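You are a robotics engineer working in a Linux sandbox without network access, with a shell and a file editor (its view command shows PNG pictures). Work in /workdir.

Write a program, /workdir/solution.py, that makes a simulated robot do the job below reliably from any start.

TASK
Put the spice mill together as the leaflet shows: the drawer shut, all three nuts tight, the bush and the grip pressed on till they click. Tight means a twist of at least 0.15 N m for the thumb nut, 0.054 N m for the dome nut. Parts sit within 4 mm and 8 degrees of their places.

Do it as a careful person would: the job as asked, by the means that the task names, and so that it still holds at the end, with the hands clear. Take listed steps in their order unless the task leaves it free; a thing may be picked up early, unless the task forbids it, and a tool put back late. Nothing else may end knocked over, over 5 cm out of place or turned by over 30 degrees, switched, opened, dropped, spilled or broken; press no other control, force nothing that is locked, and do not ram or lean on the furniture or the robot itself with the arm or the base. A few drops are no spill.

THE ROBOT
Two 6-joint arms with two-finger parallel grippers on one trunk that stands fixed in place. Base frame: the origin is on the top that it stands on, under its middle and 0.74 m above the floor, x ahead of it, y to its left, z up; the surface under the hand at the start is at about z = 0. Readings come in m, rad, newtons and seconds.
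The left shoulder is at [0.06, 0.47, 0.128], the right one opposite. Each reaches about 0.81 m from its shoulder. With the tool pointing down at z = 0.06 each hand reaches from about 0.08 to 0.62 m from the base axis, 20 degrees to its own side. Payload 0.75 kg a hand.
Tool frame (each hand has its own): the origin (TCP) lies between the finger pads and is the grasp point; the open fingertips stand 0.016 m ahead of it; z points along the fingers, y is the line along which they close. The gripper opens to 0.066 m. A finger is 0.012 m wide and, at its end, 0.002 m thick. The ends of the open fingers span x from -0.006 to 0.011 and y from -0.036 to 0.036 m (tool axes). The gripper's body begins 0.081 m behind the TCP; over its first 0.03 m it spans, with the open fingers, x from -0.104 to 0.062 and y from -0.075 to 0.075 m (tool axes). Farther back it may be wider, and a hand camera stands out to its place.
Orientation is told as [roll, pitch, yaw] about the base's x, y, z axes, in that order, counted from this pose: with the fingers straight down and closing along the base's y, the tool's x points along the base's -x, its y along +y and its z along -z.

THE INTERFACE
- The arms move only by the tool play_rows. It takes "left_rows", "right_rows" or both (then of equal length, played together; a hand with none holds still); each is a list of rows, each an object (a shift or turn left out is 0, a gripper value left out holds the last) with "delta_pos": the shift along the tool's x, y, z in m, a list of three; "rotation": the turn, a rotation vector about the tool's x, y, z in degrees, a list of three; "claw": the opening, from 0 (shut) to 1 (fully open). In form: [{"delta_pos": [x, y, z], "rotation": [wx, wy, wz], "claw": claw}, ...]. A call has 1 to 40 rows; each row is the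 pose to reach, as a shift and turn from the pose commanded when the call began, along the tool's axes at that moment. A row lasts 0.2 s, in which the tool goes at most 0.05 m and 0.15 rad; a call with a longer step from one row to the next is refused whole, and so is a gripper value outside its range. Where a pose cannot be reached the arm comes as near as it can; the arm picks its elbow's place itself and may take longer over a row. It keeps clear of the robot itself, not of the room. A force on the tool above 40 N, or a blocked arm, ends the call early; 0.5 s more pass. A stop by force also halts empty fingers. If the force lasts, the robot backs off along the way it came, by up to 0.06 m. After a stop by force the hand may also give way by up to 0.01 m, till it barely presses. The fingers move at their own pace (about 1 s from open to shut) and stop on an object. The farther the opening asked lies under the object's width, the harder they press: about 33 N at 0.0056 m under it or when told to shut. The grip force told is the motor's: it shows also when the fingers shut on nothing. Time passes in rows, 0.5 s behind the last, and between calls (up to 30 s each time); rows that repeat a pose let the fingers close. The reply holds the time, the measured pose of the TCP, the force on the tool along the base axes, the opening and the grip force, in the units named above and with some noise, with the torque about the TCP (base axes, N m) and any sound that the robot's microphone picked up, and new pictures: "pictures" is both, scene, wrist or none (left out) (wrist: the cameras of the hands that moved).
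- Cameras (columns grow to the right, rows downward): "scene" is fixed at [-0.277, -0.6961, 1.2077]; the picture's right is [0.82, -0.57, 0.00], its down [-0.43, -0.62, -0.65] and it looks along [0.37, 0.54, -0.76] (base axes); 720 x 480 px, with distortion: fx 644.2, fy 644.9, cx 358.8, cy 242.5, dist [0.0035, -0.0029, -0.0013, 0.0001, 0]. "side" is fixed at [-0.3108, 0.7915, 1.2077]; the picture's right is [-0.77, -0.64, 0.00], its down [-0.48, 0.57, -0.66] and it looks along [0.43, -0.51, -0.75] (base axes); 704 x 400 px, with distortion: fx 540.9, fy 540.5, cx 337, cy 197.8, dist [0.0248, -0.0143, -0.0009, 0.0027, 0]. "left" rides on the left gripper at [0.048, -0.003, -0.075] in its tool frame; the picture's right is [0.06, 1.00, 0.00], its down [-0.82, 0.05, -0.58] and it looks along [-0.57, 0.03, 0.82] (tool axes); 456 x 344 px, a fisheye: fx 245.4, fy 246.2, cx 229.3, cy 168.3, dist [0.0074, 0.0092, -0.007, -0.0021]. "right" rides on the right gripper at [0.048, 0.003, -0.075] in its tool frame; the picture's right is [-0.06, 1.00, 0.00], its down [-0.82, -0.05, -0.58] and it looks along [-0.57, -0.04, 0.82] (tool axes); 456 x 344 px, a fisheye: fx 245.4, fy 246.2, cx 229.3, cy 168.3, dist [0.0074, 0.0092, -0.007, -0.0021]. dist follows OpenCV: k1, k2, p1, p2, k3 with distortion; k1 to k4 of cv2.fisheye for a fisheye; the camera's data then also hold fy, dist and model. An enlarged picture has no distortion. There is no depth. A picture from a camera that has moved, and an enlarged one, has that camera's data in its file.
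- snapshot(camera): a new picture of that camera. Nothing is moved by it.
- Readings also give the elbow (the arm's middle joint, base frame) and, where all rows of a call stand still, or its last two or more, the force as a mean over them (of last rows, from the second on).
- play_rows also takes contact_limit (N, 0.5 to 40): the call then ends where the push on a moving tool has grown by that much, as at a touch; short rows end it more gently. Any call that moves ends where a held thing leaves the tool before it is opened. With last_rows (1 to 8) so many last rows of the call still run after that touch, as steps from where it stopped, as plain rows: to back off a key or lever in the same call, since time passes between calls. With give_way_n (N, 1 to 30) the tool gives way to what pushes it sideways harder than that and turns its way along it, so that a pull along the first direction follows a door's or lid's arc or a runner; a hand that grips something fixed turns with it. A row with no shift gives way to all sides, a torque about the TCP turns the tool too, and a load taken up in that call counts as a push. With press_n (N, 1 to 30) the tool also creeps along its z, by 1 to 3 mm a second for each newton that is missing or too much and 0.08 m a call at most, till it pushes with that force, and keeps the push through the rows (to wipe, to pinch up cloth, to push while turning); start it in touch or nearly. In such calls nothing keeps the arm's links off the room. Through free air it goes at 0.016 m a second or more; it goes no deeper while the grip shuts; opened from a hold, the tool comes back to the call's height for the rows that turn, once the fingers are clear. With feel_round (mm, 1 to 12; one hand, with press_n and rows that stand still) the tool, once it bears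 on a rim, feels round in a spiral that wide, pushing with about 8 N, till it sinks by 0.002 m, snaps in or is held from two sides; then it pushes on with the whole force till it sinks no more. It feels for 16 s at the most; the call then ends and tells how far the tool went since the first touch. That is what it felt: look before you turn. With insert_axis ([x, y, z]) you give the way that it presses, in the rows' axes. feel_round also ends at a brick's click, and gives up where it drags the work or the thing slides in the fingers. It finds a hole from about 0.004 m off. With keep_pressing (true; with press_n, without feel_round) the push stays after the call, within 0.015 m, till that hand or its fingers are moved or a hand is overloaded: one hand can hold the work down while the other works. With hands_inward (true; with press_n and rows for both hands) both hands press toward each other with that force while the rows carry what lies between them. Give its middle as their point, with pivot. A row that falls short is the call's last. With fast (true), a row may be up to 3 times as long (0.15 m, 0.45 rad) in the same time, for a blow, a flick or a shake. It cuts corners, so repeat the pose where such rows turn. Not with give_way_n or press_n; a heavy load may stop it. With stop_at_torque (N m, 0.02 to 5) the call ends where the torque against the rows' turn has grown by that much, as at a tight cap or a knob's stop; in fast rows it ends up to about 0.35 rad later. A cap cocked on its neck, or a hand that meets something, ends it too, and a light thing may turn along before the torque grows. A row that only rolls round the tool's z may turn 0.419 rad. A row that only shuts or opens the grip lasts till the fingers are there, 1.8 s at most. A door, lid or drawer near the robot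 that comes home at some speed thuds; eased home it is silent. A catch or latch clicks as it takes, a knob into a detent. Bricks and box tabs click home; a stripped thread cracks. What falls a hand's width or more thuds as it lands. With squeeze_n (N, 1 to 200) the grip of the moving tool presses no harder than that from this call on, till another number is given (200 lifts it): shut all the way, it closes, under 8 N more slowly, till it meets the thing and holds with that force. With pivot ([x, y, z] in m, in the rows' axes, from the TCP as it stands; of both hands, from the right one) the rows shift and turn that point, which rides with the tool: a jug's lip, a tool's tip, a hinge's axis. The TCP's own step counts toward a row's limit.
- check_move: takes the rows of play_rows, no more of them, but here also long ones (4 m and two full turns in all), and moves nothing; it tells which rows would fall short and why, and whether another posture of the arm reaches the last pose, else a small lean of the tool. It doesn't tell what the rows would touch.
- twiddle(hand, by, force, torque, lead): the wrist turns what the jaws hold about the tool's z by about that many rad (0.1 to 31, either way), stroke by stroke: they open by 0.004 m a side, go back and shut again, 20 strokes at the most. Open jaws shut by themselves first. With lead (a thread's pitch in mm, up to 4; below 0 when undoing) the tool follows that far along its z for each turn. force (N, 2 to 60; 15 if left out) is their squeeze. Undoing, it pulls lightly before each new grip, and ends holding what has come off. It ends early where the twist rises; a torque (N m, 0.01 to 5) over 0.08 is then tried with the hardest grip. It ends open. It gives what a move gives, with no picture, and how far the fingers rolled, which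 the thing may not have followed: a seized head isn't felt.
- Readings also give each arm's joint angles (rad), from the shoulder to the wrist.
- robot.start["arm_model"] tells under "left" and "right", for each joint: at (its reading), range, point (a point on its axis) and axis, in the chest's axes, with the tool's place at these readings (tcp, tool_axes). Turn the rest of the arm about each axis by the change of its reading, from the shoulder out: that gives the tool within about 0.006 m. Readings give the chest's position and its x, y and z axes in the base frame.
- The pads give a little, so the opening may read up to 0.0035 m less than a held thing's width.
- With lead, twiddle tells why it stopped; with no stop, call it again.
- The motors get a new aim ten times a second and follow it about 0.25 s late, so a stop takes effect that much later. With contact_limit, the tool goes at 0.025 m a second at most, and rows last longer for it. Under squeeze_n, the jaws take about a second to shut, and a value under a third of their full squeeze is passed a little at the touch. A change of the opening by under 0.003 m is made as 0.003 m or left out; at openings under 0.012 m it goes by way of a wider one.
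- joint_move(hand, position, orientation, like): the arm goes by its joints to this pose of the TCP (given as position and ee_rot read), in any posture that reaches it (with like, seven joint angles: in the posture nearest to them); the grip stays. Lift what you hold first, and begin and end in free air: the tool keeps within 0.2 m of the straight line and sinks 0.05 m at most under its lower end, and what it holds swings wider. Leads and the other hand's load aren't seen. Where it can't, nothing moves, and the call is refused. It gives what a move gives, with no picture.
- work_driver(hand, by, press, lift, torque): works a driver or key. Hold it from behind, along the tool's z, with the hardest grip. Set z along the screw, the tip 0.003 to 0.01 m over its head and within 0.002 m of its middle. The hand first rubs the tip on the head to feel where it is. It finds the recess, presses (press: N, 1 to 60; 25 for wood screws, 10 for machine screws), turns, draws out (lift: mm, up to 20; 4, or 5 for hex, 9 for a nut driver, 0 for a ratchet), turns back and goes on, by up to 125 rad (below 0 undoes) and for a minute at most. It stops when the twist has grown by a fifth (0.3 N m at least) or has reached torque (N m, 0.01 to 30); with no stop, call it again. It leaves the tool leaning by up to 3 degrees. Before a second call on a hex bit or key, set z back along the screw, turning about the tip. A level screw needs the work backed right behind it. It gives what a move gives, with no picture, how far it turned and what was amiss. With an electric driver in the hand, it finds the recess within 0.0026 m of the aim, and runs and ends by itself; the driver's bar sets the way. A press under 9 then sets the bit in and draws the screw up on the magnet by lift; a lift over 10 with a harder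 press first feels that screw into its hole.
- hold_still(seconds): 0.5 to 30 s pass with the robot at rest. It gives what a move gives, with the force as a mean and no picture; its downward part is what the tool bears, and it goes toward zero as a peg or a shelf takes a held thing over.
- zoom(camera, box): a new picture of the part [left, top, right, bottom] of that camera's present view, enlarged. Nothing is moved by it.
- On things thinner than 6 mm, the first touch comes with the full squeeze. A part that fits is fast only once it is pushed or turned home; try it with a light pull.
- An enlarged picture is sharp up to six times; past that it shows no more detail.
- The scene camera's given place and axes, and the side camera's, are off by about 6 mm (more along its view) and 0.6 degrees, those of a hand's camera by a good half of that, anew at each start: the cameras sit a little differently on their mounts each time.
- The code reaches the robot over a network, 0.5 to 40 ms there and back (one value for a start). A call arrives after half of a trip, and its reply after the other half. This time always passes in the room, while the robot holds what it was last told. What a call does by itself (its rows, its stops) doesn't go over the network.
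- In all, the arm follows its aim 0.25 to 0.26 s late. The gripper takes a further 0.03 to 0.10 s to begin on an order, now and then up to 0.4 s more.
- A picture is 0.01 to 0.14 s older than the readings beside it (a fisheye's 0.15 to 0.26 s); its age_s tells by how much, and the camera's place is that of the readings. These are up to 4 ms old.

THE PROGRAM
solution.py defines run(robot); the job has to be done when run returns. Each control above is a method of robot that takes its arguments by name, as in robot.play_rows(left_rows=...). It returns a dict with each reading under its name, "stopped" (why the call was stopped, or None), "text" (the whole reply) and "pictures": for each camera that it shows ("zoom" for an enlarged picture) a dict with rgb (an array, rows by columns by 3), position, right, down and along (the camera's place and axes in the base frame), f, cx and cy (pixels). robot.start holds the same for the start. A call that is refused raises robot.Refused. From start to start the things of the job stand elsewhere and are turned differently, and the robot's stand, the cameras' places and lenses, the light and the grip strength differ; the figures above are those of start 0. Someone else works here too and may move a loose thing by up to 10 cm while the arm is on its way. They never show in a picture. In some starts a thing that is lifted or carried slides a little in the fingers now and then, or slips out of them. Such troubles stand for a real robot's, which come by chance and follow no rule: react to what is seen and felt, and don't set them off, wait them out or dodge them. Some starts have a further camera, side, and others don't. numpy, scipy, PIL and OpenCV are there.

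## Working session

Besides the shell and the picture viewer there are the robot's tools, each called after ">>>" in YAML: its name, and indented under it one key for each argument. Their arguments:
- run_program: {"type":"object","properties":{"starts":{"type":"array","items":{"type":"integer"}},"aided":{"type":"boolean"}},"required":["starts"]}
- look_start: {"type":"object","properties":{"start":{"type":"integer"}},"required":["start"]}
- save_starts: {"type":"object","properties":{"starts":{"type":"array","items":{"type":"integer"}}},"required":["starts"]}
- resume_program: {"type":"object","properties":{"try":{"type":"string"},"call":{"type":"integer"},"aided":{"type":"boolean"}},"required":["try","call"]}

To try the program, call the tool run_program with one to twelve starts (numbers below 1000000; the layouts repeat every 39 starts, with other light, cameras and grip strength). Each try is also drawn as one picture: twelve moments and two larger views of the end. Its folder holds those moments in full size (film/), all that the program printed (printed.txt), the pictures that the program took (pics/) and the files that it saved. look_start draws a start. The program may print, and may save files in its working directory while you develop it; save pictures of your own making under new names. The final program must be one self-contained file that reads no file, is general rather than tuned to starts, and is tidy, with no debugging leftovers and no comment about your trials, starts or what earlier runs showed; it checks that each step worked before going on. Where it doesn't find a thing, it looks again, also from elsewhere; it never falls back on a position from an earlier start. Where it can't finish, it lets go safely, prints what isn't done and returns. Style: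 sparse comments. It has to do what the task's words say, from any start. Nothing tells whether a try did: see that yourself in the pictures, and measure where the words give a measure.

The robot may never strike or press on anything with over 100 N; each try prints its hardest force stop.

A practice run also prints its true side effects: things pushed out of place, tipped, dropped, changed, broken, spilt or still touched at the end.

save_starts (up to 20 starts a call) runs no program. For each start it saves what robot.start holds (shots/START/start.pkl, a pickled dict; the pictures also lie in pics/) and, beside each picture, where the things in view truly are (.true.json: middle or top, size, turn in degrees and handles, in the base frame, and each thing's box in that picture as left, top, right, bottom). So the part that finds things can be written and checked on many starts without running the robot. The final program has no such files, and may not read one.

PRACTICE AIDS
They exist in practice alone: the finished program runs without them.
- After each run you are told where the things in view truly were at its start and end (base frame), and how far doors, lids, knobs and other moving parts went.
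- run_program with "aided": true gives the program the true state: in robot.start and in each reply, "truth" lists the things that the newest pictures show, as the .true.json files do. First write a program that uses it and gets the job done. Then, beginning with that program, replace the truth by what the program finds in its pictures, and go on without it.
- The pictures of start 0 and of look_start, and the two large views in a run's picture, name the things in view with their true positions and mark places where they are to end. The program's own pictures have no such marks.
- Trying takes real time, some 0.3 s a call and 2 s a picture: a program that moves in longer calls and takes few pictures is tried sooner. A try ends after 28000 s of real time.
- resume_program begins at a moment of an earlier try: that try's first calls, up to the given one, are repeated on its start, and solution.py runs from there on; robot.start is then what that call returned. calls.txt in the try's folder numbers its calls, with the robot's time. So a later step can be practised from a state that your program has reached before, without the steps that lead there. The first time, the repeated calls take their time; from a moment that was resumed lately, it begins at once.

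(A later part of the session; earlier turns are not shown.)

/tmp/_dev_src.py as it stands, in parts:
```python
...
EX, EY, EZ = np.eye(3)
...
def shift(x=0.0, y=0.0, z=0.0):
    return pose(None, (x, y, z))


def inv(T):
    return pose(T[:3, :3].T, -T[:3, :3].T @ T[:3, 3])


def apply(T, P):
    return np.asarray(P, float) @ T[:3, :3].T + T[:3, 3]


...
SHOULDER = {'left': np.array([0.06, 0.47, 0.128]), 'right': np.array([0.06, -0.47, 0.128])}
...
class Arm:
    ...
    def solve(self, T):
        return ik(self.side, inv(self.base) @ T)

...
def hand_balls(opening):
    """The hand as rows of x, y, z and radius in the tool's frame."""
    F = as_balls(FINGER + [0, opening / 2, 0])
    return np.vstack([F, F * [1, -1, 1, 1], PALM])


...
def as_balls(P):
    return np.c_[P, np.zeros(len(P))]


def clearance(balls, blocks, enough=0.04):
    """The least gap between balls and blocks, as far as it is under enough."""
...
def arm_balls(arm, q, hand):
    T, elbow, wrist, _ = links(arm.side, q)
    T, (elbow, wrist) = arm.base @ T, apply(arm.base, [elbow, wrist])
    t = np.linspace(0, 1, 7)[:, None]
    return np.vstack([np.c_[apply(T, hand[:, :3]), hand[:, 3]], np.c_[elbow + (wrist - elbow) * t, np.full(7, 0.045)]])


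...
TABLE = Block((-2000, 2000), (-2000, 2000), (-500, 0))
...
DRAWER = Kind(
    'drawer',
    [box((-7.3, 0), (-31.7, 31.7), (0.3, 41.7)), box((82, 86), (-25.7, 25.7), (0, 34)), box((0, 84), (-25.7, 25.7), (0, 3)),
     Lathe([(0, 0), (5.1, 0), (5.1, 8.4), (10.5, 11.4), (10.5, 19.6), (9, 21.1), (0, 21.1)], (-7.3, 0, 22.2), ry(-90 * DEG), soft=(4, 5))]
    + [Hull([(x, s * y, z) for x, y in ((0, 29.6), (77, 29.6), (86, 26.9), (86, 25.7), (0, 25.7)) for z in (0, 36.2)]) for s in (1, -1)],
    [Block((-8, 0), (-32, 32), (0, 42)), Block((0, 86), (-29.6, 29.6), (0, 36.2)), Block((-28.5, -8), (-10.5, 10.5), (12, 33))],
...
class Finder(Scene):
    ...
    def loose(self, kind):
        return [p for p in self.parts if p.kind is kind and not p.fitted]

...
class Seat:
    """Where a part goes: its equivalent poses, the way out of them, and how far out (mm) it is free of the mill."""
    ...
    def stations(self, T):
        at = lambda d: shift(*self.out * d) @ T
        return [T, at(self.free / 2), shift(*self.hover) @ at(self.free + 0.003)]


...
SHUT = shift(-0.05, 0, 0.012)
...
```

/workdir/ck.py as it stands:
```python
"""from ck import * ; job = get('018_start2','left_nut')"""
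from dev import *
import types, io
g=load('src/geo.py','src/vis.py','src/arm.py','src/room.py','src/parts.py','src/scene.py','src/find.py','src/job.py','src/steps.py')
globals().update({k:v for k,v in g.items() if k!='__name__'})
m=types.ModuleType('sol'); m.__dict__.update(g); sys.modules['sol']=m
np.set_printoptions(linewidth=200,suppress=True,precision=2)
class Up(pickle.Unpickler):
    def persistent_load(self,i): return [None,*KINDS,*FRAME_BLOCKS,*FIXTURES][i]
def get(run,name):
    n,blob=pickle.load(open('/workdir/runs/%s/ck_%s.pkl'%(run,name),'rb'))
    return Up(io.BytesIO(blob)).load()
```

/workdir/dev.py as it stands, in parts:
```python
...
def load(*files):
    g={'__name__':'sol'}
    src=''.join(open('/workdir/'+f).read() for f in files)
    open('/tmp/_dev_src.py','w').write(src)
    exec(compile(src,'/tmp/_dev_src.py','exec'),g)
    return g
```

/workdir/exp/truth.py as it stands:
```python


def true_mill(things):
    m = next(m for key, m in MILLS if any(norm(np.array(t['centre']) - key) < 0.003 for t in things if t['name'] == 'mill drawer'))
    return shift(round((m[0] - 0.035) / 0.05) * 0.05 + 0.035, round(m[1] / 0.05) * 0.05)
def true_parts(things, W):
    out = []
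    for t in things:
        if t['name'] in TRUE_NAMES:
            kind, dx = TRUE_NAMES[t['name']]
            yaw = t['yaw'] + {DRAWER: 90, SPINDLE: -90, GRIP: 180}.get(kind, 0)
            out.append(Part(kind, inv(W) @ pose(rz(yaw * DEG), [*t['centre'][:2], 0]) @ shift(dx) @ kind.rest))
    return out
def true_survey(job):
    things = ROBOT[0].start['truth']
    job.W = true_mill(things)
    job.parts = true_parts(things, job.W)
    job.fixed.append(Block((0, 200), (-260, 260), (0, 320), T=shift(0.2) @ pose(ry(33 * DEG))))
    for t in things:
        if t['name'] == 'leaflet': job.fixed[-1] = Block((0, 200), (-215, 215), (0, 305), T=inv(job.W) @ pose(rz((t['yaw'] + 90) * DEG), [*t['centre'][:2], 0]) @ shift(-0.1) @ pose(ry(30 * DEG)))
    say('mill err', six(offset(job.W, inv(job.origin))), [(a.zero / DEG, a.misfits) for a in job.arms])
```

```bash
cd /workdir; python3 - <<'E'
import glob,re,collections
S=collections.defaultdict(list)
for d in sorted(glob.glob('runs/031_*')+glob.glob('runs/029_*')):
    kind=None; first=False
    for line in open(d+'/trace.txt'):
        m=re.match(r'\d+\s+plan (\D+) [\d.]+s',line)
        if m: kind=m[1]; first=True
        m=re.match(r'(\d+)\s+hold ([\d.]+) open ([\d.]+) \[(.*)\]',line)
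        if m and first:
            v=[float(x) for x in m[4].split()]; first=False
            S[kind].append('%s:%s/%.0f/%.0f'%(d[14:],m[2][1:],sum(x*x for x in v[:3])**.5,sum(x*x for x in v[3:])**.5))
for k,v in S.items(): print(k,' '.join(v))
E
```

```text
drawer 0:.36/0/0 35:.31/0/0 8:.38/0/0 39:.33/0/1 41:.39/1/0 42:.39/1/1 44:.38/1/0 45:.35/1/1 46:.33/0/0 51:.39/0/0 58:.36/0/1 59:.39/0/0 66:.39/1/0 75:.39/0/0
spindle 0:.27/0/0 35:.20/0/0 8:.17/2/1 39:.25/9/5 41:.34/1/0 42:.24/1/1 44:.32/1/0 45:.10/31/18 46:.24/3/0 51:.28/0/0 58:.30/0/0 59:.37/3/1 66:.30/0/0 75:.38/1/0
ring 0:.37/1/1 35:.36/1/1 8:.30/1/0 39:.30/1/1 41:.33/1/1 42:.31/3/4 42:.28/1/1 45:.32/4/2 45:.33/1/0 45:.27/1/0 45:.31/1/0 45:.33/3/1 45:.34/2/1 45:.33/0/0 45:.29/1/0 46:.32/1/1 51:.36/3/2 51:.33/1/1 58:.32/1/1 59:.35/1/1 66:.33/2/2 66:.36/1/1 75:.37/1/1
hopper 0:.09/0/1 35:.13/0/2 8:.16/2/3 8:.11/1/1 39:.29/5/6 41:.40/4/5 42:.30/4/6 46:.42/4/5 51:.35/3/4 58:.44/3/4 59:.43/4/5 75:.36/4/4
bridge 0:.21/1/1 35:.25/0/1 8:.25/0/1 39:.30/1/1 41:.24/1/2 42:.25/1/0 46:.24/1/1 46:.21/1/1 51:.31/4/5 58:.31/10/19 59:.26/0/0 75:.19/1/1
thumb nut 35:.57/0/0 35:.53/0/0 8:.54/3/1 8:.58/1/0 39:.52/1/0 39:.52/0/0 41:.50/0/0 41:.52/1/0 42:.44/1/1 42:.45/0/0 46:.51/1/0 46:.50/1/0 51:.51/1/0 51:.51/0/0 58:.50/1/1 58:.55/1/0 59:.52/1/0 59:.51/1/0 75:.51/1/0 75:.54/1/0
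bush 35:.38/0/1 8:.37/0/0 39:.32/1/0 41:.31/1/0 46:.37/1/1 51:.35/1/1 58:.37/0/1 59:.37/1/2 75:.29/0/1
spacer 35:.47/1/1 8:.35/0/1 39:.34/1/1 41:.35/0/1 46:.38/0/1 51:.35/0/1 58:.38/1/1 59:.41/1/2 75:.39/0/1
collar 35:.37/1/0 8:.34/2/0 39:.31/1/4 41:.36/1/0 46:.35/1/0 51:.40/1/0 58:.40/1/0 59:.41/1/1 75:.33/1/1
crank 35:.33/0/1 8:.31/0/0 39:.28/1/1 41:.27/1/0 46:.29/0/1 51:.33/0/1 58:.29/1/1 75:.32/0/0
dome nut 35:.28/0/1 8:.29/1/1 39:.32/1/1 41:.30/1/3 46:.27/0/1 51:.29/0/1 58:.27/0/1 75:.28/1/0
grip 35:.29/1/0 8:.30/0/1 41:.41/2/1 46:.40/1/0 58:.40/1/1 75:.40/1/0
```

```bash
cd /workdir; for s in 58 75 41 46; do echo "--- $s"; sed -n '/== 17 press_grip/,$p' runs/031_start$s/trace.txt | grep -v "settle True" | cut -c1-120; grep -h "heard" runs/031_start$s/trace.txt | tr -s ' ' | tr '\n' ';'; echo; done
```

```text
--- 58
819 == 17 press_grip t 1085.30
822   top 0.21 [ 1.44 -1.91  0.45]
826   press 10 [ 0.  -0.3  3.1] [ 0.14 -0.9  -1.83]
827   press 15 [1.  0.4 7.8] [-0.   -1.56 -3.36]
828     heard: snap, pop
828   press 20 [ 0.1  0.3 11.7] [ 0.07 -3.01 -5.93]
828   press 25 [ 0.1  0.3 11.7] [ 0.07 -3.01 -5.93]
829     heard: snap
832   TRUE crank grip [ -2. -82. 193.] 128.00 3 [0.175, 0.211] 
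832 == 18 press_collar t 1098.70
832 == 19 aim_crank t 1098.70
835   top 0.28 [-1.14  1.71  1.21]
835   aim -91.90
843   top 0.30 [-2.16  1.32  1.01]
843   aim -91.51
853   top 0.30 [-1.79  1.43  1.  ]
853   aim -91.26
854 == end DONE t 1129.00
597 heard: snap;828 heard: snap, pop;829 heard: snap;
--- 75
877 == 17 press_grip t 1177.10
880   top 0.24 [ 0.77 -2.24  0.41]
885   press 10 [-0.4  0.3  6.3] [-0.49 -0.88 -2.21]
886   press 15 [0.3 0.  8.5] [-0.34 -2.38 -3.53]
887     heard: pop
887   press 20 [-0.3 -1.  11.8] [-0.88 -4.19 -4.97]
888   press 25 [ 0.5  0.2 15.9] [-0.71 -5.16 -6.49]
889     heard: snap, snap
889   press 30 [ 1.5  4.5 23.9] [-0.84 -5.63 -7.31]
889   press 35 [ 1.5  4.5 23.9] [-0.84 -5.63 -7.31]
890     heard: pop
893   TRUE crank grip [  3. -83. 191.] 119.00 5 [0.173, 0.21] 
893 == 18 press_collar t 1193.50
896   top 0.33 [ 0.38 -0.52  0.74]
900     heard: snap
900   press 10 [ 0.8  0.3 12.7] [0.42 0.82 0.56]
904   TRUE notched collar [ -0.  -1. 167.] -63.00 3 [0.161, 0.173] 
904 == 19 aim_crank t 1203.70
907   top 0.26 [-2.45  0.62  0.89]
907   aim -87.63
918   top 0.28 [0.06 0.35 0.81]
918   aim -89.96
919 == end DONE t 1224.00
628 heard: snap;887 heard: pop;889 heard: snap, snap;890 heard: pop;900 heard: snap;
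--- 41
885 == 17 press_grip t 1234.10
888   top 0.25 [-1.45 -1.86  0.45]
892   press 10 [-0.5 -0.6  1.9] [-1.08 -0.09 -1.4 ]
893   press 15 [ 0.5 -1.6  7.1] [-2.13 -0.16 -3.49]
894   press 20 [ 1.  -2.4 11.7] [-2.7  -0.44 -4.9 ]
895     heard: snap
895   press 25 [-0.6 -0.5 15.4] [-4.86 -0.77 -6.75]
895   press 30 [-0.6 -0.5 15.4] [-4.86 -0.77 -6.75]
899   TRUE crank grip [-23. -79. 193.] 14.00 3 [0.175, 0.211] 
899 == 18 press_collar t 1249.60
899 == 19 aim_crank t 1249.60
902   top 0.34 [-4.8   2.35  0.43]
902   aim -105.80
905   top 0.33 [-0.18 -0.02  0.57]
905   aim -105.92
912   top 0.29 [-1.68 -0.32  0.61]
912   aim -96.94
919   top 0.14 [-2.34 -1.7  -0.43]
919   aim -91.60
926   top 0.25 [-1.3  -1.27  0.65]
926   aim -90.90
927 == end DONE t 1287.40
609 heard: snap;895 heard: snap;
--- 46
953 == 17 press_grip t 1308.90
956   top 0.22 [-4.94  0.02  0.07]
964   press 10 [ 0.4 -0.4  4.9] [ 0.41 -0.6  -1.78]
965   press 15 [ 1.1  0.6 10. ] [ 0.17 -1.61 -3.73]
966     heard: snap
966   press 20 [ 0.8 -1.4 12.8] [-0.   -2.91 -5.02]
966   press 25 [ 0.8 -1.4 12.8] [-0.   -2.91 -5.02]
970   TRUE crank grip [  2. -80. 194.] 128.00 2 [0.176, 0.212] 
970 == 18 press_collar t 1326.80
970 == 19 aim_crank t 1326.80
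973   top 0.29 [-1.15  0.23  1.14]
973   aim -88.52
974 == end DONE t 1334.70
719 heard: snap;966 heard: snap;
```

```bash
cd /workdir; export OMP_NUM_THREADS=1; cat t25.py | head -40; cat > t56.py <<'E'
from ck import *
import builtins
g['say']=print
job=get('031_start64','2')
L=pickle.load(open('runs/031_start64/log.pkl','rb'))
def upto(n):
    for l in L:
        if l['tag']=='move' and l['n']<=n:
            a=job.arms[l['side']=='right']; a.read,a.sent,a.opening=l['read'],l['sent'],l['opening']
            if l['held']: a.heldT=l['held'][1]
upto(371)
arm=job.arms[0]; d=job.loose(DRAWER)[0]; arm.held=d; arm.grasp=inv(arm.heldT)@arm.T
seat=Seat([shift(-0.033) @ SHUT], 61, -EX)
T=seat.stations(seat.poses[0])[-1]@arm.grasp
hand=np.vstack([hand_balls(arm.opening), as_balls(apply(inv(arm.grasp), DRAWER.points))])
blocks=job.blocks(arm)+[TABLE]
for U in (arm.T,T):
    q=arm.solve(U); B=arm_balls(arm,q,hand)
    print(q,U[:3,3]*1000,sorted((round(clearance(B,[b])*1000),i,(b.T[:3,3]*1000).round().tolist(),(b.half*1000).round().tolist()) for i,b in enumerate(blocks))[:4])
print(job.arms[1].q, job.arms[1].T[:3,3], apply(arm.base,SHOULDER['left']))
E
python3 t56.py
```

```text
"""offline plan over all layouts"""
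from ck import *
import multiprocessing as mp
exec(open('exp/mills.py').read()); 
src=open('exp/log.py').read(); exec(src[src.index('TRUE_NAMES'):]); exec(open('exp/truth.py').read())
def truth(s):
    names={}
    for f in glob.glob('shots/%d/pics/*.true.json'%s):
        d=json.load(open(f)); d=d if isinstance(d,list) else d.get('things')
        for t in d: names[(t['name'],tuple(t['centre']))]=t
    return list(names.values())
def setup(s,seed=0):
    st=pickle.load(open('shots/%d/start.pkl'%s,'rb'))
    job=Job(types.SimpleNamespace(start=st)); things=truth(s); W=true_mill(things)
    rng=np.random.default_rng(s+seed*100)
    job.anchor(inv(W))
    for a in job.arms: a.base=inv(W)@shift(*rng.normal(0,0.005,2))
    job.parts=true_parts(things,W)

    job.fixed[-1]=LEAFLET.placed(shift(0.22,0.05))
    for t in things:
        if t['name'] == 'leaflet': job.fixed[-1] = LEAFLET.placed(inv(W) @ pose(rz((t['yaw'] + 90) * DEG), [*t['centre'][:2], 0]) @ shift(-0.095))
    job.cells=apply(job.origin,CELLS); job.clean=np.ones(len(CELLS),bool)
    return job
SEATS=[(DRAWER, Seat([shift(-0.033) @ SHUT], 61, -EX)),(SPINDLE, Seat(upright(56), 40)),(RING, Seat(upright(88), 105)),(HOPPER, Seat(upright(94.5), 99)),
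 (BRIDGE, Seat([shift(z=0.1323) @ pose(rz(a * DEG)) for a in (90, -90)], 61)),(THUMB_NUT, Seat(upright(140.4, 62), 12)),(THUMB_NUT, Seat(upright(140.4, -62), 12)),
 (BUSH,Seat(upright(135),59)),(SPACER,Seat(upright(151),43)),(COLLAR,Seat(upright(162),32)),(CRANK,Seat([shift(z=0.171)@pose(rz(a*DEG)) for a in (-120,-30,60,150)],23)),(DOME_NUT,Seat(upright(183),10)),
 (GRIP,Seat(upright(177,-80.5),17))]
def one(s):
    job=setup(s); out=[]; t0=time.process_time()
    for kind,seat in SEATS:
        part=min(job.loose(kind), key=lambda p: norm(p.middle - 5 * seat.poses[0][:3, 3])); txt=kind.name[:2]
        try:
            for k in range(6):
                p,w,final=job.plan(part,seat); p.T=w.goal
                txt+=':%s%s%.0f'%('' if p is part else '['+p.kind.name[:3]+']',w.arm.side[0].upper(),w.cost)
                if final: break
        except Trouble as e: txt+=':FAIL'; part.T=seat.poses[0]
        part.fitted=True; out.append(txt)
        if kind is DRAWER: part.T=SHUT
[ 0.34 -0.02  2.11 -0.02  0.98  0.34] [137.41 356.92  81.06] [(40, 0, [525.0, 664.0, 95.0], [143.0, 30.0, 95.0]), (40, 1, [525.0, 604.0, 95.0], [143.0, 31.0, 95.0]), (40, 2, [547.0, 536.0, 95.0], [120.0, 38.0, 95.0]), (40, 3, [532.0, 462.0, 95.0], [135.0, 38.0, 95.0])]
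[ 1.58  0.45  1.48 -0.09  1.21  1.61] [-168.2     0.     63.69] [(4, 23, [0.0, 0.0, 82.0], [58.0, 79.0, 6.0]), (7, 16, [-354.0, -1.0, 329.0], [36.0, 36.0, 350.0]), (8, 14, [-234.0, -1.0, 27.0], [50.0, 50.0, 27.0]), (10, 22, [-2.0, 0.0, 44.0], [49.0, 58.0, 44.0])]
[-0.01 -0.5   1.83 -0.    1.81 -0.01] [ 0.02 -0.47  0.29] [-0.17  0.47  0.13]
```

```bash
cd /workdir; export OMP_NUM_THREADS=1; grep -H " tip " runs/031*/trace.txt | grep -v roll | awk '$3<0.2' | sed 's/runs.031_//; s/.trace.txt//' | grep -v start45 | cut -c1-70; S=0.7 C=5 python3 ov.py 031_start46:443 031_start41:326,795 031_start58:753 031_start75:813
```

```text
start39:689   tip 0.08 [  0.   0. 193.] 0 [81.0]
start39:781   tip 0.13 [ -0.48   0.4  193.  ] 82 [82.0]
start39:819   tip 0.10 [  0.   0. 193.] 81 [81.0]
start41:664   tip 0.19 [  0.56  -0.64 193.  ] 0 [30.0]
start41:699   tip 0.19 [  0.39  -0.71 193.01] 54 [33.0]
start41:729   tip 0.17 [  0.15  -0.87 193.  ] 34 [33.0]
start41:779   tip 0.08 [  0.   0. 193.] 33 [33.0]
start46:354   tip 0.15 [  1.24  -0.79 192.91] 0 [60.0]
start46:443   tip 0.18 [  3.19   9.17 192.63] 0 [60.0]
start46:852   tip 0.08 [  0.   0. 193.] 63 [62.0]
start51:863   tip 0.09 [  0.   0. 193.] 46 [46.0]
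start58:715   tip 0.14 [  0.06  -0.43 192.99] 88 [88.0]
start75:398   tip 0.18 [ -1.03   0.3  193.  ] 0 [60.0]
start75:803   tip 0.16 [  0.49  -0.38 192.99] 60 [60.0]Traceback (most recent call last):
  File "/workdir/ov.py", line 31, in <module>
    sc=float(os.environ.get('S',0.8)); ims=[i for s in sys.argv[1:] for i in show(s,sc)]
                                                                             ~~~~^^^^^^
  File "/workdir/ov.py", line 26, in show
    im=draw(fs[0][0],[f[1:4] for f in fs],scale); cv2.putText(im,'%s:%d %s'%(r[-7:],n,' '.join('%.2f'%f[4] for f in fs)),(4,16),0,0.5,(255,0,0),1); out.append(im)
            ~~^^^
IndexError: list index out of range
```

```bash
cd /workdir; wc -l src/*.py exp/*.py; cat mk.sh; cat src/geo.py src/vis.py
```

```text
   309 src/arm.py
   290 src/find.py
   103 src/geo.py
   378 src/job.py
   125 src/parts.py
   137 src/room.py
   197 src/scene.py
   376 src/steps.py
   261 src/vis.py
    89 exp/dev.py
     9 exp/e1.py
    20 exp/e10.py
    32 exp/e11.py
    30 exp/e12.py
    26 exp/e2.py
    33 exp/e3.py
    36 exp/e4.py
    31 exp/e5.py
    37 exp/e6.py
    32 exp/e7.py
    23 exp/e8.py
    26 exp/e9.py
    89 exp/log.py
     2 exp/mills.py
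     4 exp/things.py
    21 exp/truth.py
  2716 total
#!/bin/bash
# mk.sh [last step] [run dir] [step to resume]
cd /workdir
if [ -n "$2" ]; then R="('/workdir/runs/$2/ck_$3.pkl', '${4:-$3}')"; python3 -c "import pickle;print('call',pickle.load(open('/workdir/runs/$2/ck_$3.pkl','rb'))[0])"; else R=None; fi
printf "\nRESUME = $R\nLAST = '$1'\n" > /tmp/cfg.py
./build.sh src/geo.py src/vis.py src/arm.py src/room.py src/parts.py src/scene.py src/find.py src/job.py src/steps.py exp/log.py exp/mills.py exp/truth.py /tmp/cfg.py exp/dev.py
"""Assembles the spice mill with two arms, guided by the hand cameras."""
import collections
import contextlib
import itertools
import math

import cv2
import numpy as np
from scipy.spatial import ConvexHull
from scipy.spatial.transform import Rotation

MM = 0.001
DEG = math.pi / 180
EX, EY, EZ = np.eye(3)
DOWN = np.diag([-1.0, 1.0, -1.0])


class Trouble(Exception):
    pass


# ---------------------------------------------------------------- geometry

def first(row):
    return row[0]


def norm(v):
    return float(np.linalg.norm(v))


def unit(v):
    return np.asarray(v, float) / norm(v)


def rot(v):
    return cv2.Rodrigues(np.asarray(v, float).reshape(3, 1))[0]


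def rotvec(R):
    v = np.array([R[2, 1] - R[1, 2], R[0, 2] - R[2, 0], R[1, 0] - R[0, 1]]) / 2
    s, c = norm(v), (R[0, 0] + R[1, 1] + R[2, 2] - 1) / 2
    if c < -0.9:
        return Rotation.from_matrix(R).as_rotvec()
    return v * math.atan2(s, c) / s if s > 1e-12 else v


def ry(a):
    c, s = math.cos(a), math.sin(a)
    return np.array([[c, 0, s], [0, 1, 0], [-s, 0, c]])


def rz(a):
    c, s = math.cos(a), math.sin(a)
    return np.array([[c, -s, 0], [s, c, 0], [0, 0, 1]])


def pose(R=None, p=(0, 0, 0)):
    T = np.eye(4)
    if R is not None:
        T[:3, :3] = R
    T[:3, 3] = p
    return T


def shift(x=0.0, y=0.0, z=0.0):
    return pose(None, (x, y, z))


def inv(T):
    return pose(T[:3, :3].T, -T[:3, :3].T @ T[:3, 3])


def apply(T, P):
    return np.asarray(P, float) @ T[:3, :3].T + T[:3, 3]


def moved(T, d):
    return T @ pose(rot(d[3:]), d[:3])


def offset(A, B):
    D = inv(A) @ B
    return np.concatenate([D[:3, 3], rotvec(D[:3, :3])])


def wrap(a, period=2 * math.pi):
    return (a + period / 2) % period - period / 2


def bearing(v):
    return math.atan2(v[1], v[0])


def info(mm, deg, R=np.eye(3)):
    """Information of a pose known to within mm and deg along the axes in which R is its attitude."""
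    A = np.kron(np.eye(2), R)
    return A.T @ np.diag(1 / np.r_[np.ones(3) * mm * MM, np.ones(3) * deg * DEG]**2) @ A


def attitude(heading, lean=0.0, roll=0.0):
    """A tool pointing down, its tip swung by lean toward the heading."""
    return rz(heading) @ ry(-lean) @ DOWN @ rz(roll)



# ---------------------------------------------------------------- shapes

class Lathe:
    """A turned solid: (r, z) corners in mm, counter-clockwise round its section."""

    def __init__(self, profile, at=(0, 0, 0), R=None, soft=()):
        self.pr = np.array(profile, float) / 1000
        self.T = pose(R, np.array(at) / 1000)
        self.soft = soft
        a, b = self.pr, np.roll(self.pr, -1, 0)
        keep = (a[:, 0] > 0) | (b[:, 0] > 0)
        self.a, self.b = a[keep], b[keep]

    def hits(self, P, D):
        o, d = (P - self.T[:3, 3]) @ self.T[:3, :3], D @ self.T[:3, :3]
        dz = np.where(np.abs(d[:, 2]) < 1e-9, 1e-9, d[:, 2])
        best = np.full(len(P), np.inf)
        dd, od, oo = (d[:, :2]**2).sum(1), (o[:, :2] * d[:, :2]).sum(1), (o[:, :2]**2).sum(1)
        for (r0, z0), (r1, z1) in zip(self.a, self.b):
            if abs(z1 - z0) < 1e-6:
                t = (z0 - o[:, 2]) / dz
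                rr = oo + 2 * od * t + dd * t * t
                best = np.where((t > 0) & (t < best) & (rr >= min(r0, r1)**2) & (rr <= max(r0, r1)**2), t, best)
                continue
            k = (r1 - r0) / (z1 - z0)
            u, v = r0 + k * (o[:, 2] - z0), k * dz
            A, B, C = dd - v * v, od - u * v, oo - u * u
            A = np.where(np.abs(A) < 1e-12, 1e-12, A)
            disc = B * B - A * C
            root = np.sqrt(np.maximum(disc, 0))
            for t in ((-B - root) / A, (-B + root) / A):
                z = o[:, 2] + t * dz
                best = np.where((disc > 0) & (t > 0) & (t < best) & (z >= min(z0, z1)) & (z <= max(z0, z1)), t, best)
        return best

    def edges(self, eye, step):
        e = (eye - self.T[:3, 3]) @ self.T[:3, :3]
        out, n = [], len(self.pr)
        for i, (r, z) in enumerate(self.pr):
            (rp, zp), (rn, zn) = self.pr[i - 1], self.pr[(i + 1) % n]
            n0, n1 = unit([z - zp, rp - r]), unit([zn - z, r - rn])
            if r > 0:
                m = max(12, int(2 * math.pi * r / step))
                a = (np.arange(m) + 0.5) * 2 * math.pi / m
                c, s, one = np.cos(a), np.sin(a), np.ones(m)
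                P, N = np.c_[r * c, r * s, z * one], unit(n0 + n1)
                v = e - P
                rad = v[:, 0] * c + v[:, 1] * s
                outline = (rad * n0[0] + v[:, 2] * n0[1]) * (rad * n1[0] + v[:, 2] * n1[1]) < 0
                rows = np.c_[P, -s, c, 0 * one, N[0] * c, N[0] * s, N[1] * one, outline]
                out.append(rows[outline] if i in self.soft else rows)
            length = math.hypot(rn - r, zn - z)
            if zn > z + 1e-6 and max(r, rn) > 0:
                cos = -(n1[1] * (e[2] - z) - n1[0] * r) / (n1[0] * max(math.hypot(e[0], e[1]), 1e-9))
                if abs(cos) < 1:
                    m = max(1, round(length / step))
                    t = (np.arange(m) + 0.5) / m
                    for a in math.atan2(e[1], e[0]) + np.array([1, -1]) * math.acos(cos):
                        c, s = math.cos(a), math.sin(a)
                        rr = r + (rn - r) * t
                        rest = [(rn - r) * c / length, (rn - r) * s / length, (zn - z) / length, n1[0] * c, n1[0] * s, n1[1], 1]
                        out.append(np.c_[rr * c, rr * s, z + (zn - z) * t, np.tile(rest, (m, 1))])
        E = np.vstack(out)
        R = self.T[:3, :3].T
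        return np.c_[apply(self.T, E[:, :3]), E[:, 3:6] @ R, E[:, 6:9] @ R, E[:, 9]]


class Hull:
    """The convex hull of some corners, in mm."""

    def __init__(self, corners):
        self.V = np.array(corners, float) / 1000
        h = ConvexHull(self.V)
        self.planes = np.unique(h.equations.round(7), axis=0)
        self.lines = []
        for i, (face, others) in enumerate(zip(h.simplices, h.neighbors)):
            for k, j in enumerate(others):
                if j > i and h.equations[i, :3] @ h.equations[j, :3] < 0.99:
                    a, b = self.V[np.delete(face, k)]
                    self.lines.append((a, b, h.equations[i, :3], h.equations[j, :3]))

    def hits(self, P, D):
        den = D @ self.planes[:, :3].T
        den = np.where(np.abs(den) < 1e-12, 1e-12, den)
        t = -(P @ self.planes[:, :3].T + self.planes[:, 3]) / den
        t0, t1 = np.where(den < 0, t, -np.inf).max(1), np.where(den > 0, t, np.inf).min(1)
        return np.where((t0 < t1) & (t1 > 0), np.maximum(t0, 0), np.inf)

    def edges(self, eye, step):
        out = [np.zeros((0, 10))]
        for a, b, n0, n1 in self.lines:
            f0, f1 = n0 @ (eye - a) > 0, n1 @ (eye - a) > 0
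            if f0 or f1:
                m = max(1, round(np.linalg.norm(b - a) / step))
                t = (np.arange(m)[:, None] + 0.5) / m
                out.append(np.c_[a + (b - a) * t, np.tile([*unit(b - a), *unit(n0 + n1), f0 != f1], (m, 1))])
        return np.vstack(out)


def box(xs, ys, zs):
    return Hull([(x, y, z) for x in xs for y in ys for z in zs])


def tube(r_in, r_out, z0, z1, at=(0, 0, 0)):
    return Lathe([(r_in, z0), (r_out, z0), (r_out, z1), (r_in, z1)], at)


def first_hit(bodies, P, D):
    best = np.full(len(P), np.inf)
    for shape, T in bodies:
        o, d = (P - T[:3, 3]) @ T[:3, :3], D @ T[:3, :3]
        for solid in shape:
            best = np.minimum(best, solid.hits(o, d))
    return best


# ---------------------------------------------------------------- pictures

class View:
    """A picture; points and poses handed to it are in its camera's frame."""

    def __init__(self, pic):
        self.rgb = pic['rgb']
        self.h, self.w = self.rgb.shape[:2]
        self.f = np.array([pic['f'], pic.get('fy', pic['f'])])
        self.c = np.array([pic['cx'], pic['cy']])
        self.fisheye = pic.get('model') == 'fisheye'
        self.k = pic.get('dist', [0] * 5)
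        U, _, V = np.linalg.svd(np.array([pic['right'], pic['down'], pic['along']]).T)
        self.told = pose(U @ V, pic['position'])
        self.maps = {}
        self.smooth = cv2.GaussianBlur(self.rgb.astype(np.float32), (0, 0), 0.7)
        self.log = np.log(self.smooth + 20)

    def bend(self, t):
        k, u = self.k, t * t
        return 1 + u * (k[0] + u * (k[1] + (u * (k[2] + u * k[3]) if self.fisheye else 0)))

    def pixels(self, P):
        r = np.maximum(np.hypot(P[:, 0], P[:, 1]), 1e-9)
        t = np.arctan2(r, P[:, 2]) if self.fisheye else np.minimum(r / np.maximum(P[:, 2], 1e-6), 20)
        return P[:, :2] * (t * self.bend(np.minimum(t, 1.3)) / r)[:, None] * self.f + self.c

    def rays(self, px):
        u = (px - self.c) / self.f
        r = t = np.maximum(np.hypot(u[:, 0], u[:, 1]), 1e-9)
        for _ in range(4):
            t = r / self.bend(np.minimum(t, 1.3))
        t = t if self.fisheye else np.arctan(t)
        return np.c_[u * (np.sin(t) / r)[:, None], np.cos(t)]

    def inside(self, px, margin=3):
        ok = (px[:, 0] > margin) & (px[:, 1] > margin) & (px[:, 0] < self.w - 1 - margin) & (px[:, 1] < self.h - 1 - margin)
        return ok & (np.linalg.norm(px - self.c, axis=1) < 250) if self.fisheye else ok

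    def sample(self, image, px):
        n = px.size // 2
        sheet = np.resize(px.astype(np.float32), (n // 256 + 1, 256, 2))
        values = cv2.remap(image, sheet, None, cv2.INTER_LINEAR, borderMode=cv2.BORDER_REPLICATE)
        return values.reshape(-1, *image.shape[2:])[:n].reshape(px.shape[:-1] + image.shape[2:])

    def outline(self, shape, T, others=(), spacing=5, only=False):
        """Visible edge points of a shape: own-frame points, pixels, outward normals, outline flags."""
        eye = inv(T)[:3, 3]
        step = spacing * np.linalg.norm(eye) / self.f[0]
        E = np.vstack([np.c_[e, np.full(len(e), i)] for i, e in enumerate(s.edges(eye, step) for s in shape)])
        P = apply(T, E[:, :3])
        px = self.pixels(P)
        keep = self.inside(px) & (P[:, 2] > 0.005) & ((E[:, 9] > 0) | (not only))
        E, P, px = E[keep], P[keep], px[keep]
        Q = P + E[:, 6:9] @ T[:3, :3].T * 3e-4
        dist = np.linalg.norm(Q, axis=1)
        keep = first_hit([(shape, T), *others], Q, -Q / dist[:, None]) > dist
        tangent = self.pixels(P + E[:, 3:6] @ T[:3, :3].T * 1e-4) - px
        size = np.linalg.norm(tangent, axis=1)
        keep &= size > 0.2e-4 * self.f[0] / dist
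        n = np.c_[tangent[:, 1], -tangent[:, 0]] / np.maximum(size, 1e-12)[:, None]
        n *= np.where(((self.pixels(Q) - px) * n).sum(1) < 0, -1, 1)[:, None]
        return E[keep, :3], px[keep], n[keep], E[keep, 9] > 0, E[keep, 10].astype(int)

    def peaks(self, px, n, reach):
        """Offsets and strengths of the strongest colour steps along each normal."""
        s = np.arange(-reach - 2, reach + 3)
        line = px[:, None] + s[None, :, None] * n[:, None]
        side = np.c_[-n[:, 1], n[:, 0]][:, None]
        prof = sum(self.sample(self.smooth, line + k * side) for k in (-2, -1, 0, 1, 2)) / 5
        g = np.linalg.norm(prof[:, 2:] - prof[:, :-2], axis=2) / 2
        a, b, c = g[:, :-2], g[:, 1:-1], g[:, 2:]
        top = np.where((b >= a) & (b > c), b, 0) / (prof[:, 2:-2].mean(2) + 20)
        off = s[2:-2] + 0.5 * (a - c) / np.minimum(a - 2 * b + c, -1e-9) * (top > 0)
        idx = np.argsort(-top, axis=1)[:, :4]
        return np.take_along_axis(off, idx, 1), np.take_along_axis(top, idx, 1)


def responses(view, scale):
    """For eight edge directions, how clearly the picture shows such an edge near each pixel."""
    im = cv2.GaussianBlur(cv2.resize(view.log, None, fx=1 / scale, fy=1 / scale, interpolation=cv2.INTER_AREA), (0, 0), 0.6)
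    gx, gy = cv2.Sobel(im, -1, 1, 0, scale=0.125), cv2.Sobel(im, -1, 0, 1, scale=0.125)
    xx, xy, yy = (gx * gx).sum(2), (gx * gy).sum(2), (gy * gy).sum(2)
    size = np.sqrt(xx + yy)
    gain = size / (size + 0.06) / (xx + yy + 1e-9)
    maps = []
    for a in np.arange(8) * math.pi / 4:
        m = np.maximum((xx - yy) * math.cos(a) + 2 * xy * math.sin(a), 0) * gain
        m = cv2.GaussianBlur(cv2.dilate(m.astype(np.float32), np.ones((3, 3))), (0, 0), 0.8)
        maps.append(m - 0.7 * cv2.GaussianBlur(m, (0, 0), 6))
    return maps


def shifts(view, px, n, w, reach, scale, gate):
    """Scores of an outline at all shifts within reach (pixels)."""
    if scale not in view.maps:
        view.maps[scale] = responses(view, scale)
    r = math.ceil(reach / scale)
    gate = 1 if gate is None else cv2.resize(gate, view.maps[scale][0].shape[::-1], interpolation=cv2.INTER_AREA)
    maps = [np.pad(m * gate, r + 2) for m in view.maps[scale]]
    at = np.round((px + 0.5) / scale - 0.5).astype(int) + 2
    bins = np.round(np.arctan2(n[:, 1], n[:, 0]) * 8 / math.pi).astype(int) % 8
    total = np.zeros((2 * r + 1, 2 * r + 1), np.float32)
    for (x, y), b, k in zip(at, bins, w):
        total += k * maps[b][y:y + 2 * r + 1, x:x + 2 * r + 1]
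    return total / (w.sum() + 3), r


def coarse(view, shape, T, others, reach, scale=3, gate=None):
    """Shifts a shape across the picture to where its edges show best; the gate weighs the pixels."""
    P, px, n, ol, _ = view.outline(shape, T, others, max(7, 1.5 * scale))
    if len(px) < 5:
        return T, 0.0
    total, r = shifts(view, px, n, np.where(ol, 1, 0.5), reach, scale, gate)
    y, x = np.unravel_index(total.argmax(), total.shape)
    mid = px.mean(0)
    a, b = view.rays(np.array([mid, mid + np.array([x - r, y - r]) * scale]))
    return pose(rot(np.cross(a, b))) @ T, total.max()


def refine(view, shape, T, prior, others=(), reaches=(10, 5, 3), keep=None, only=False):
    """Fits a pose to the picture's edges. prior: (pose, 6 x 6 information in its frame)."""
    for reach in reaches:
        P, px, n, ol, idx = view.outline(shape, T, others, only=only)
        if len(px) < 5:
            return T, prior[1], 0.0
        off, g = view.peaks(px, n, reach)
        w0 = g / (g + 0.04) * np.where(ol, 1, 0.6)[:, None] * (g > 0.012)
        for sigma in reach * np.array([0.6, 0.45, 0.3, 0.22]):
            X = apply(T, P)
            now = view.pixels(X)
            G = np.stack([((view.pixels(X + 1e-5 * e) - now) * n).sum(1) for e in T[:3, :3].T], 1) / 1e-5
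            J = np.c_[G, np.cross(P, G)]
            r = off + ((px - now) * n).sum(1)[:, None]
            w = w0 / (1 + (r / sigma)**2)**2
            pick = w.argmax(1)[:, None]
            r, w = np.take_along_axis(r, pick, 1)[:, 0], np.take_along_axis(w, pick, 1)[:, 0]
            H = (J.T * w) @ J / 4
            T = moved(T, np.linalg.solve(H + prior[1], J.T @ (w * r) / 4 - prior[1] @ offset(prior[0], T)))
    if keep is not None:
        keep.update(P=P, px=px, n=n, r=r, w=w, idx=idx, ol=ol, J=J)
    return T, H, w.sum() / (len(w) + 6)
```

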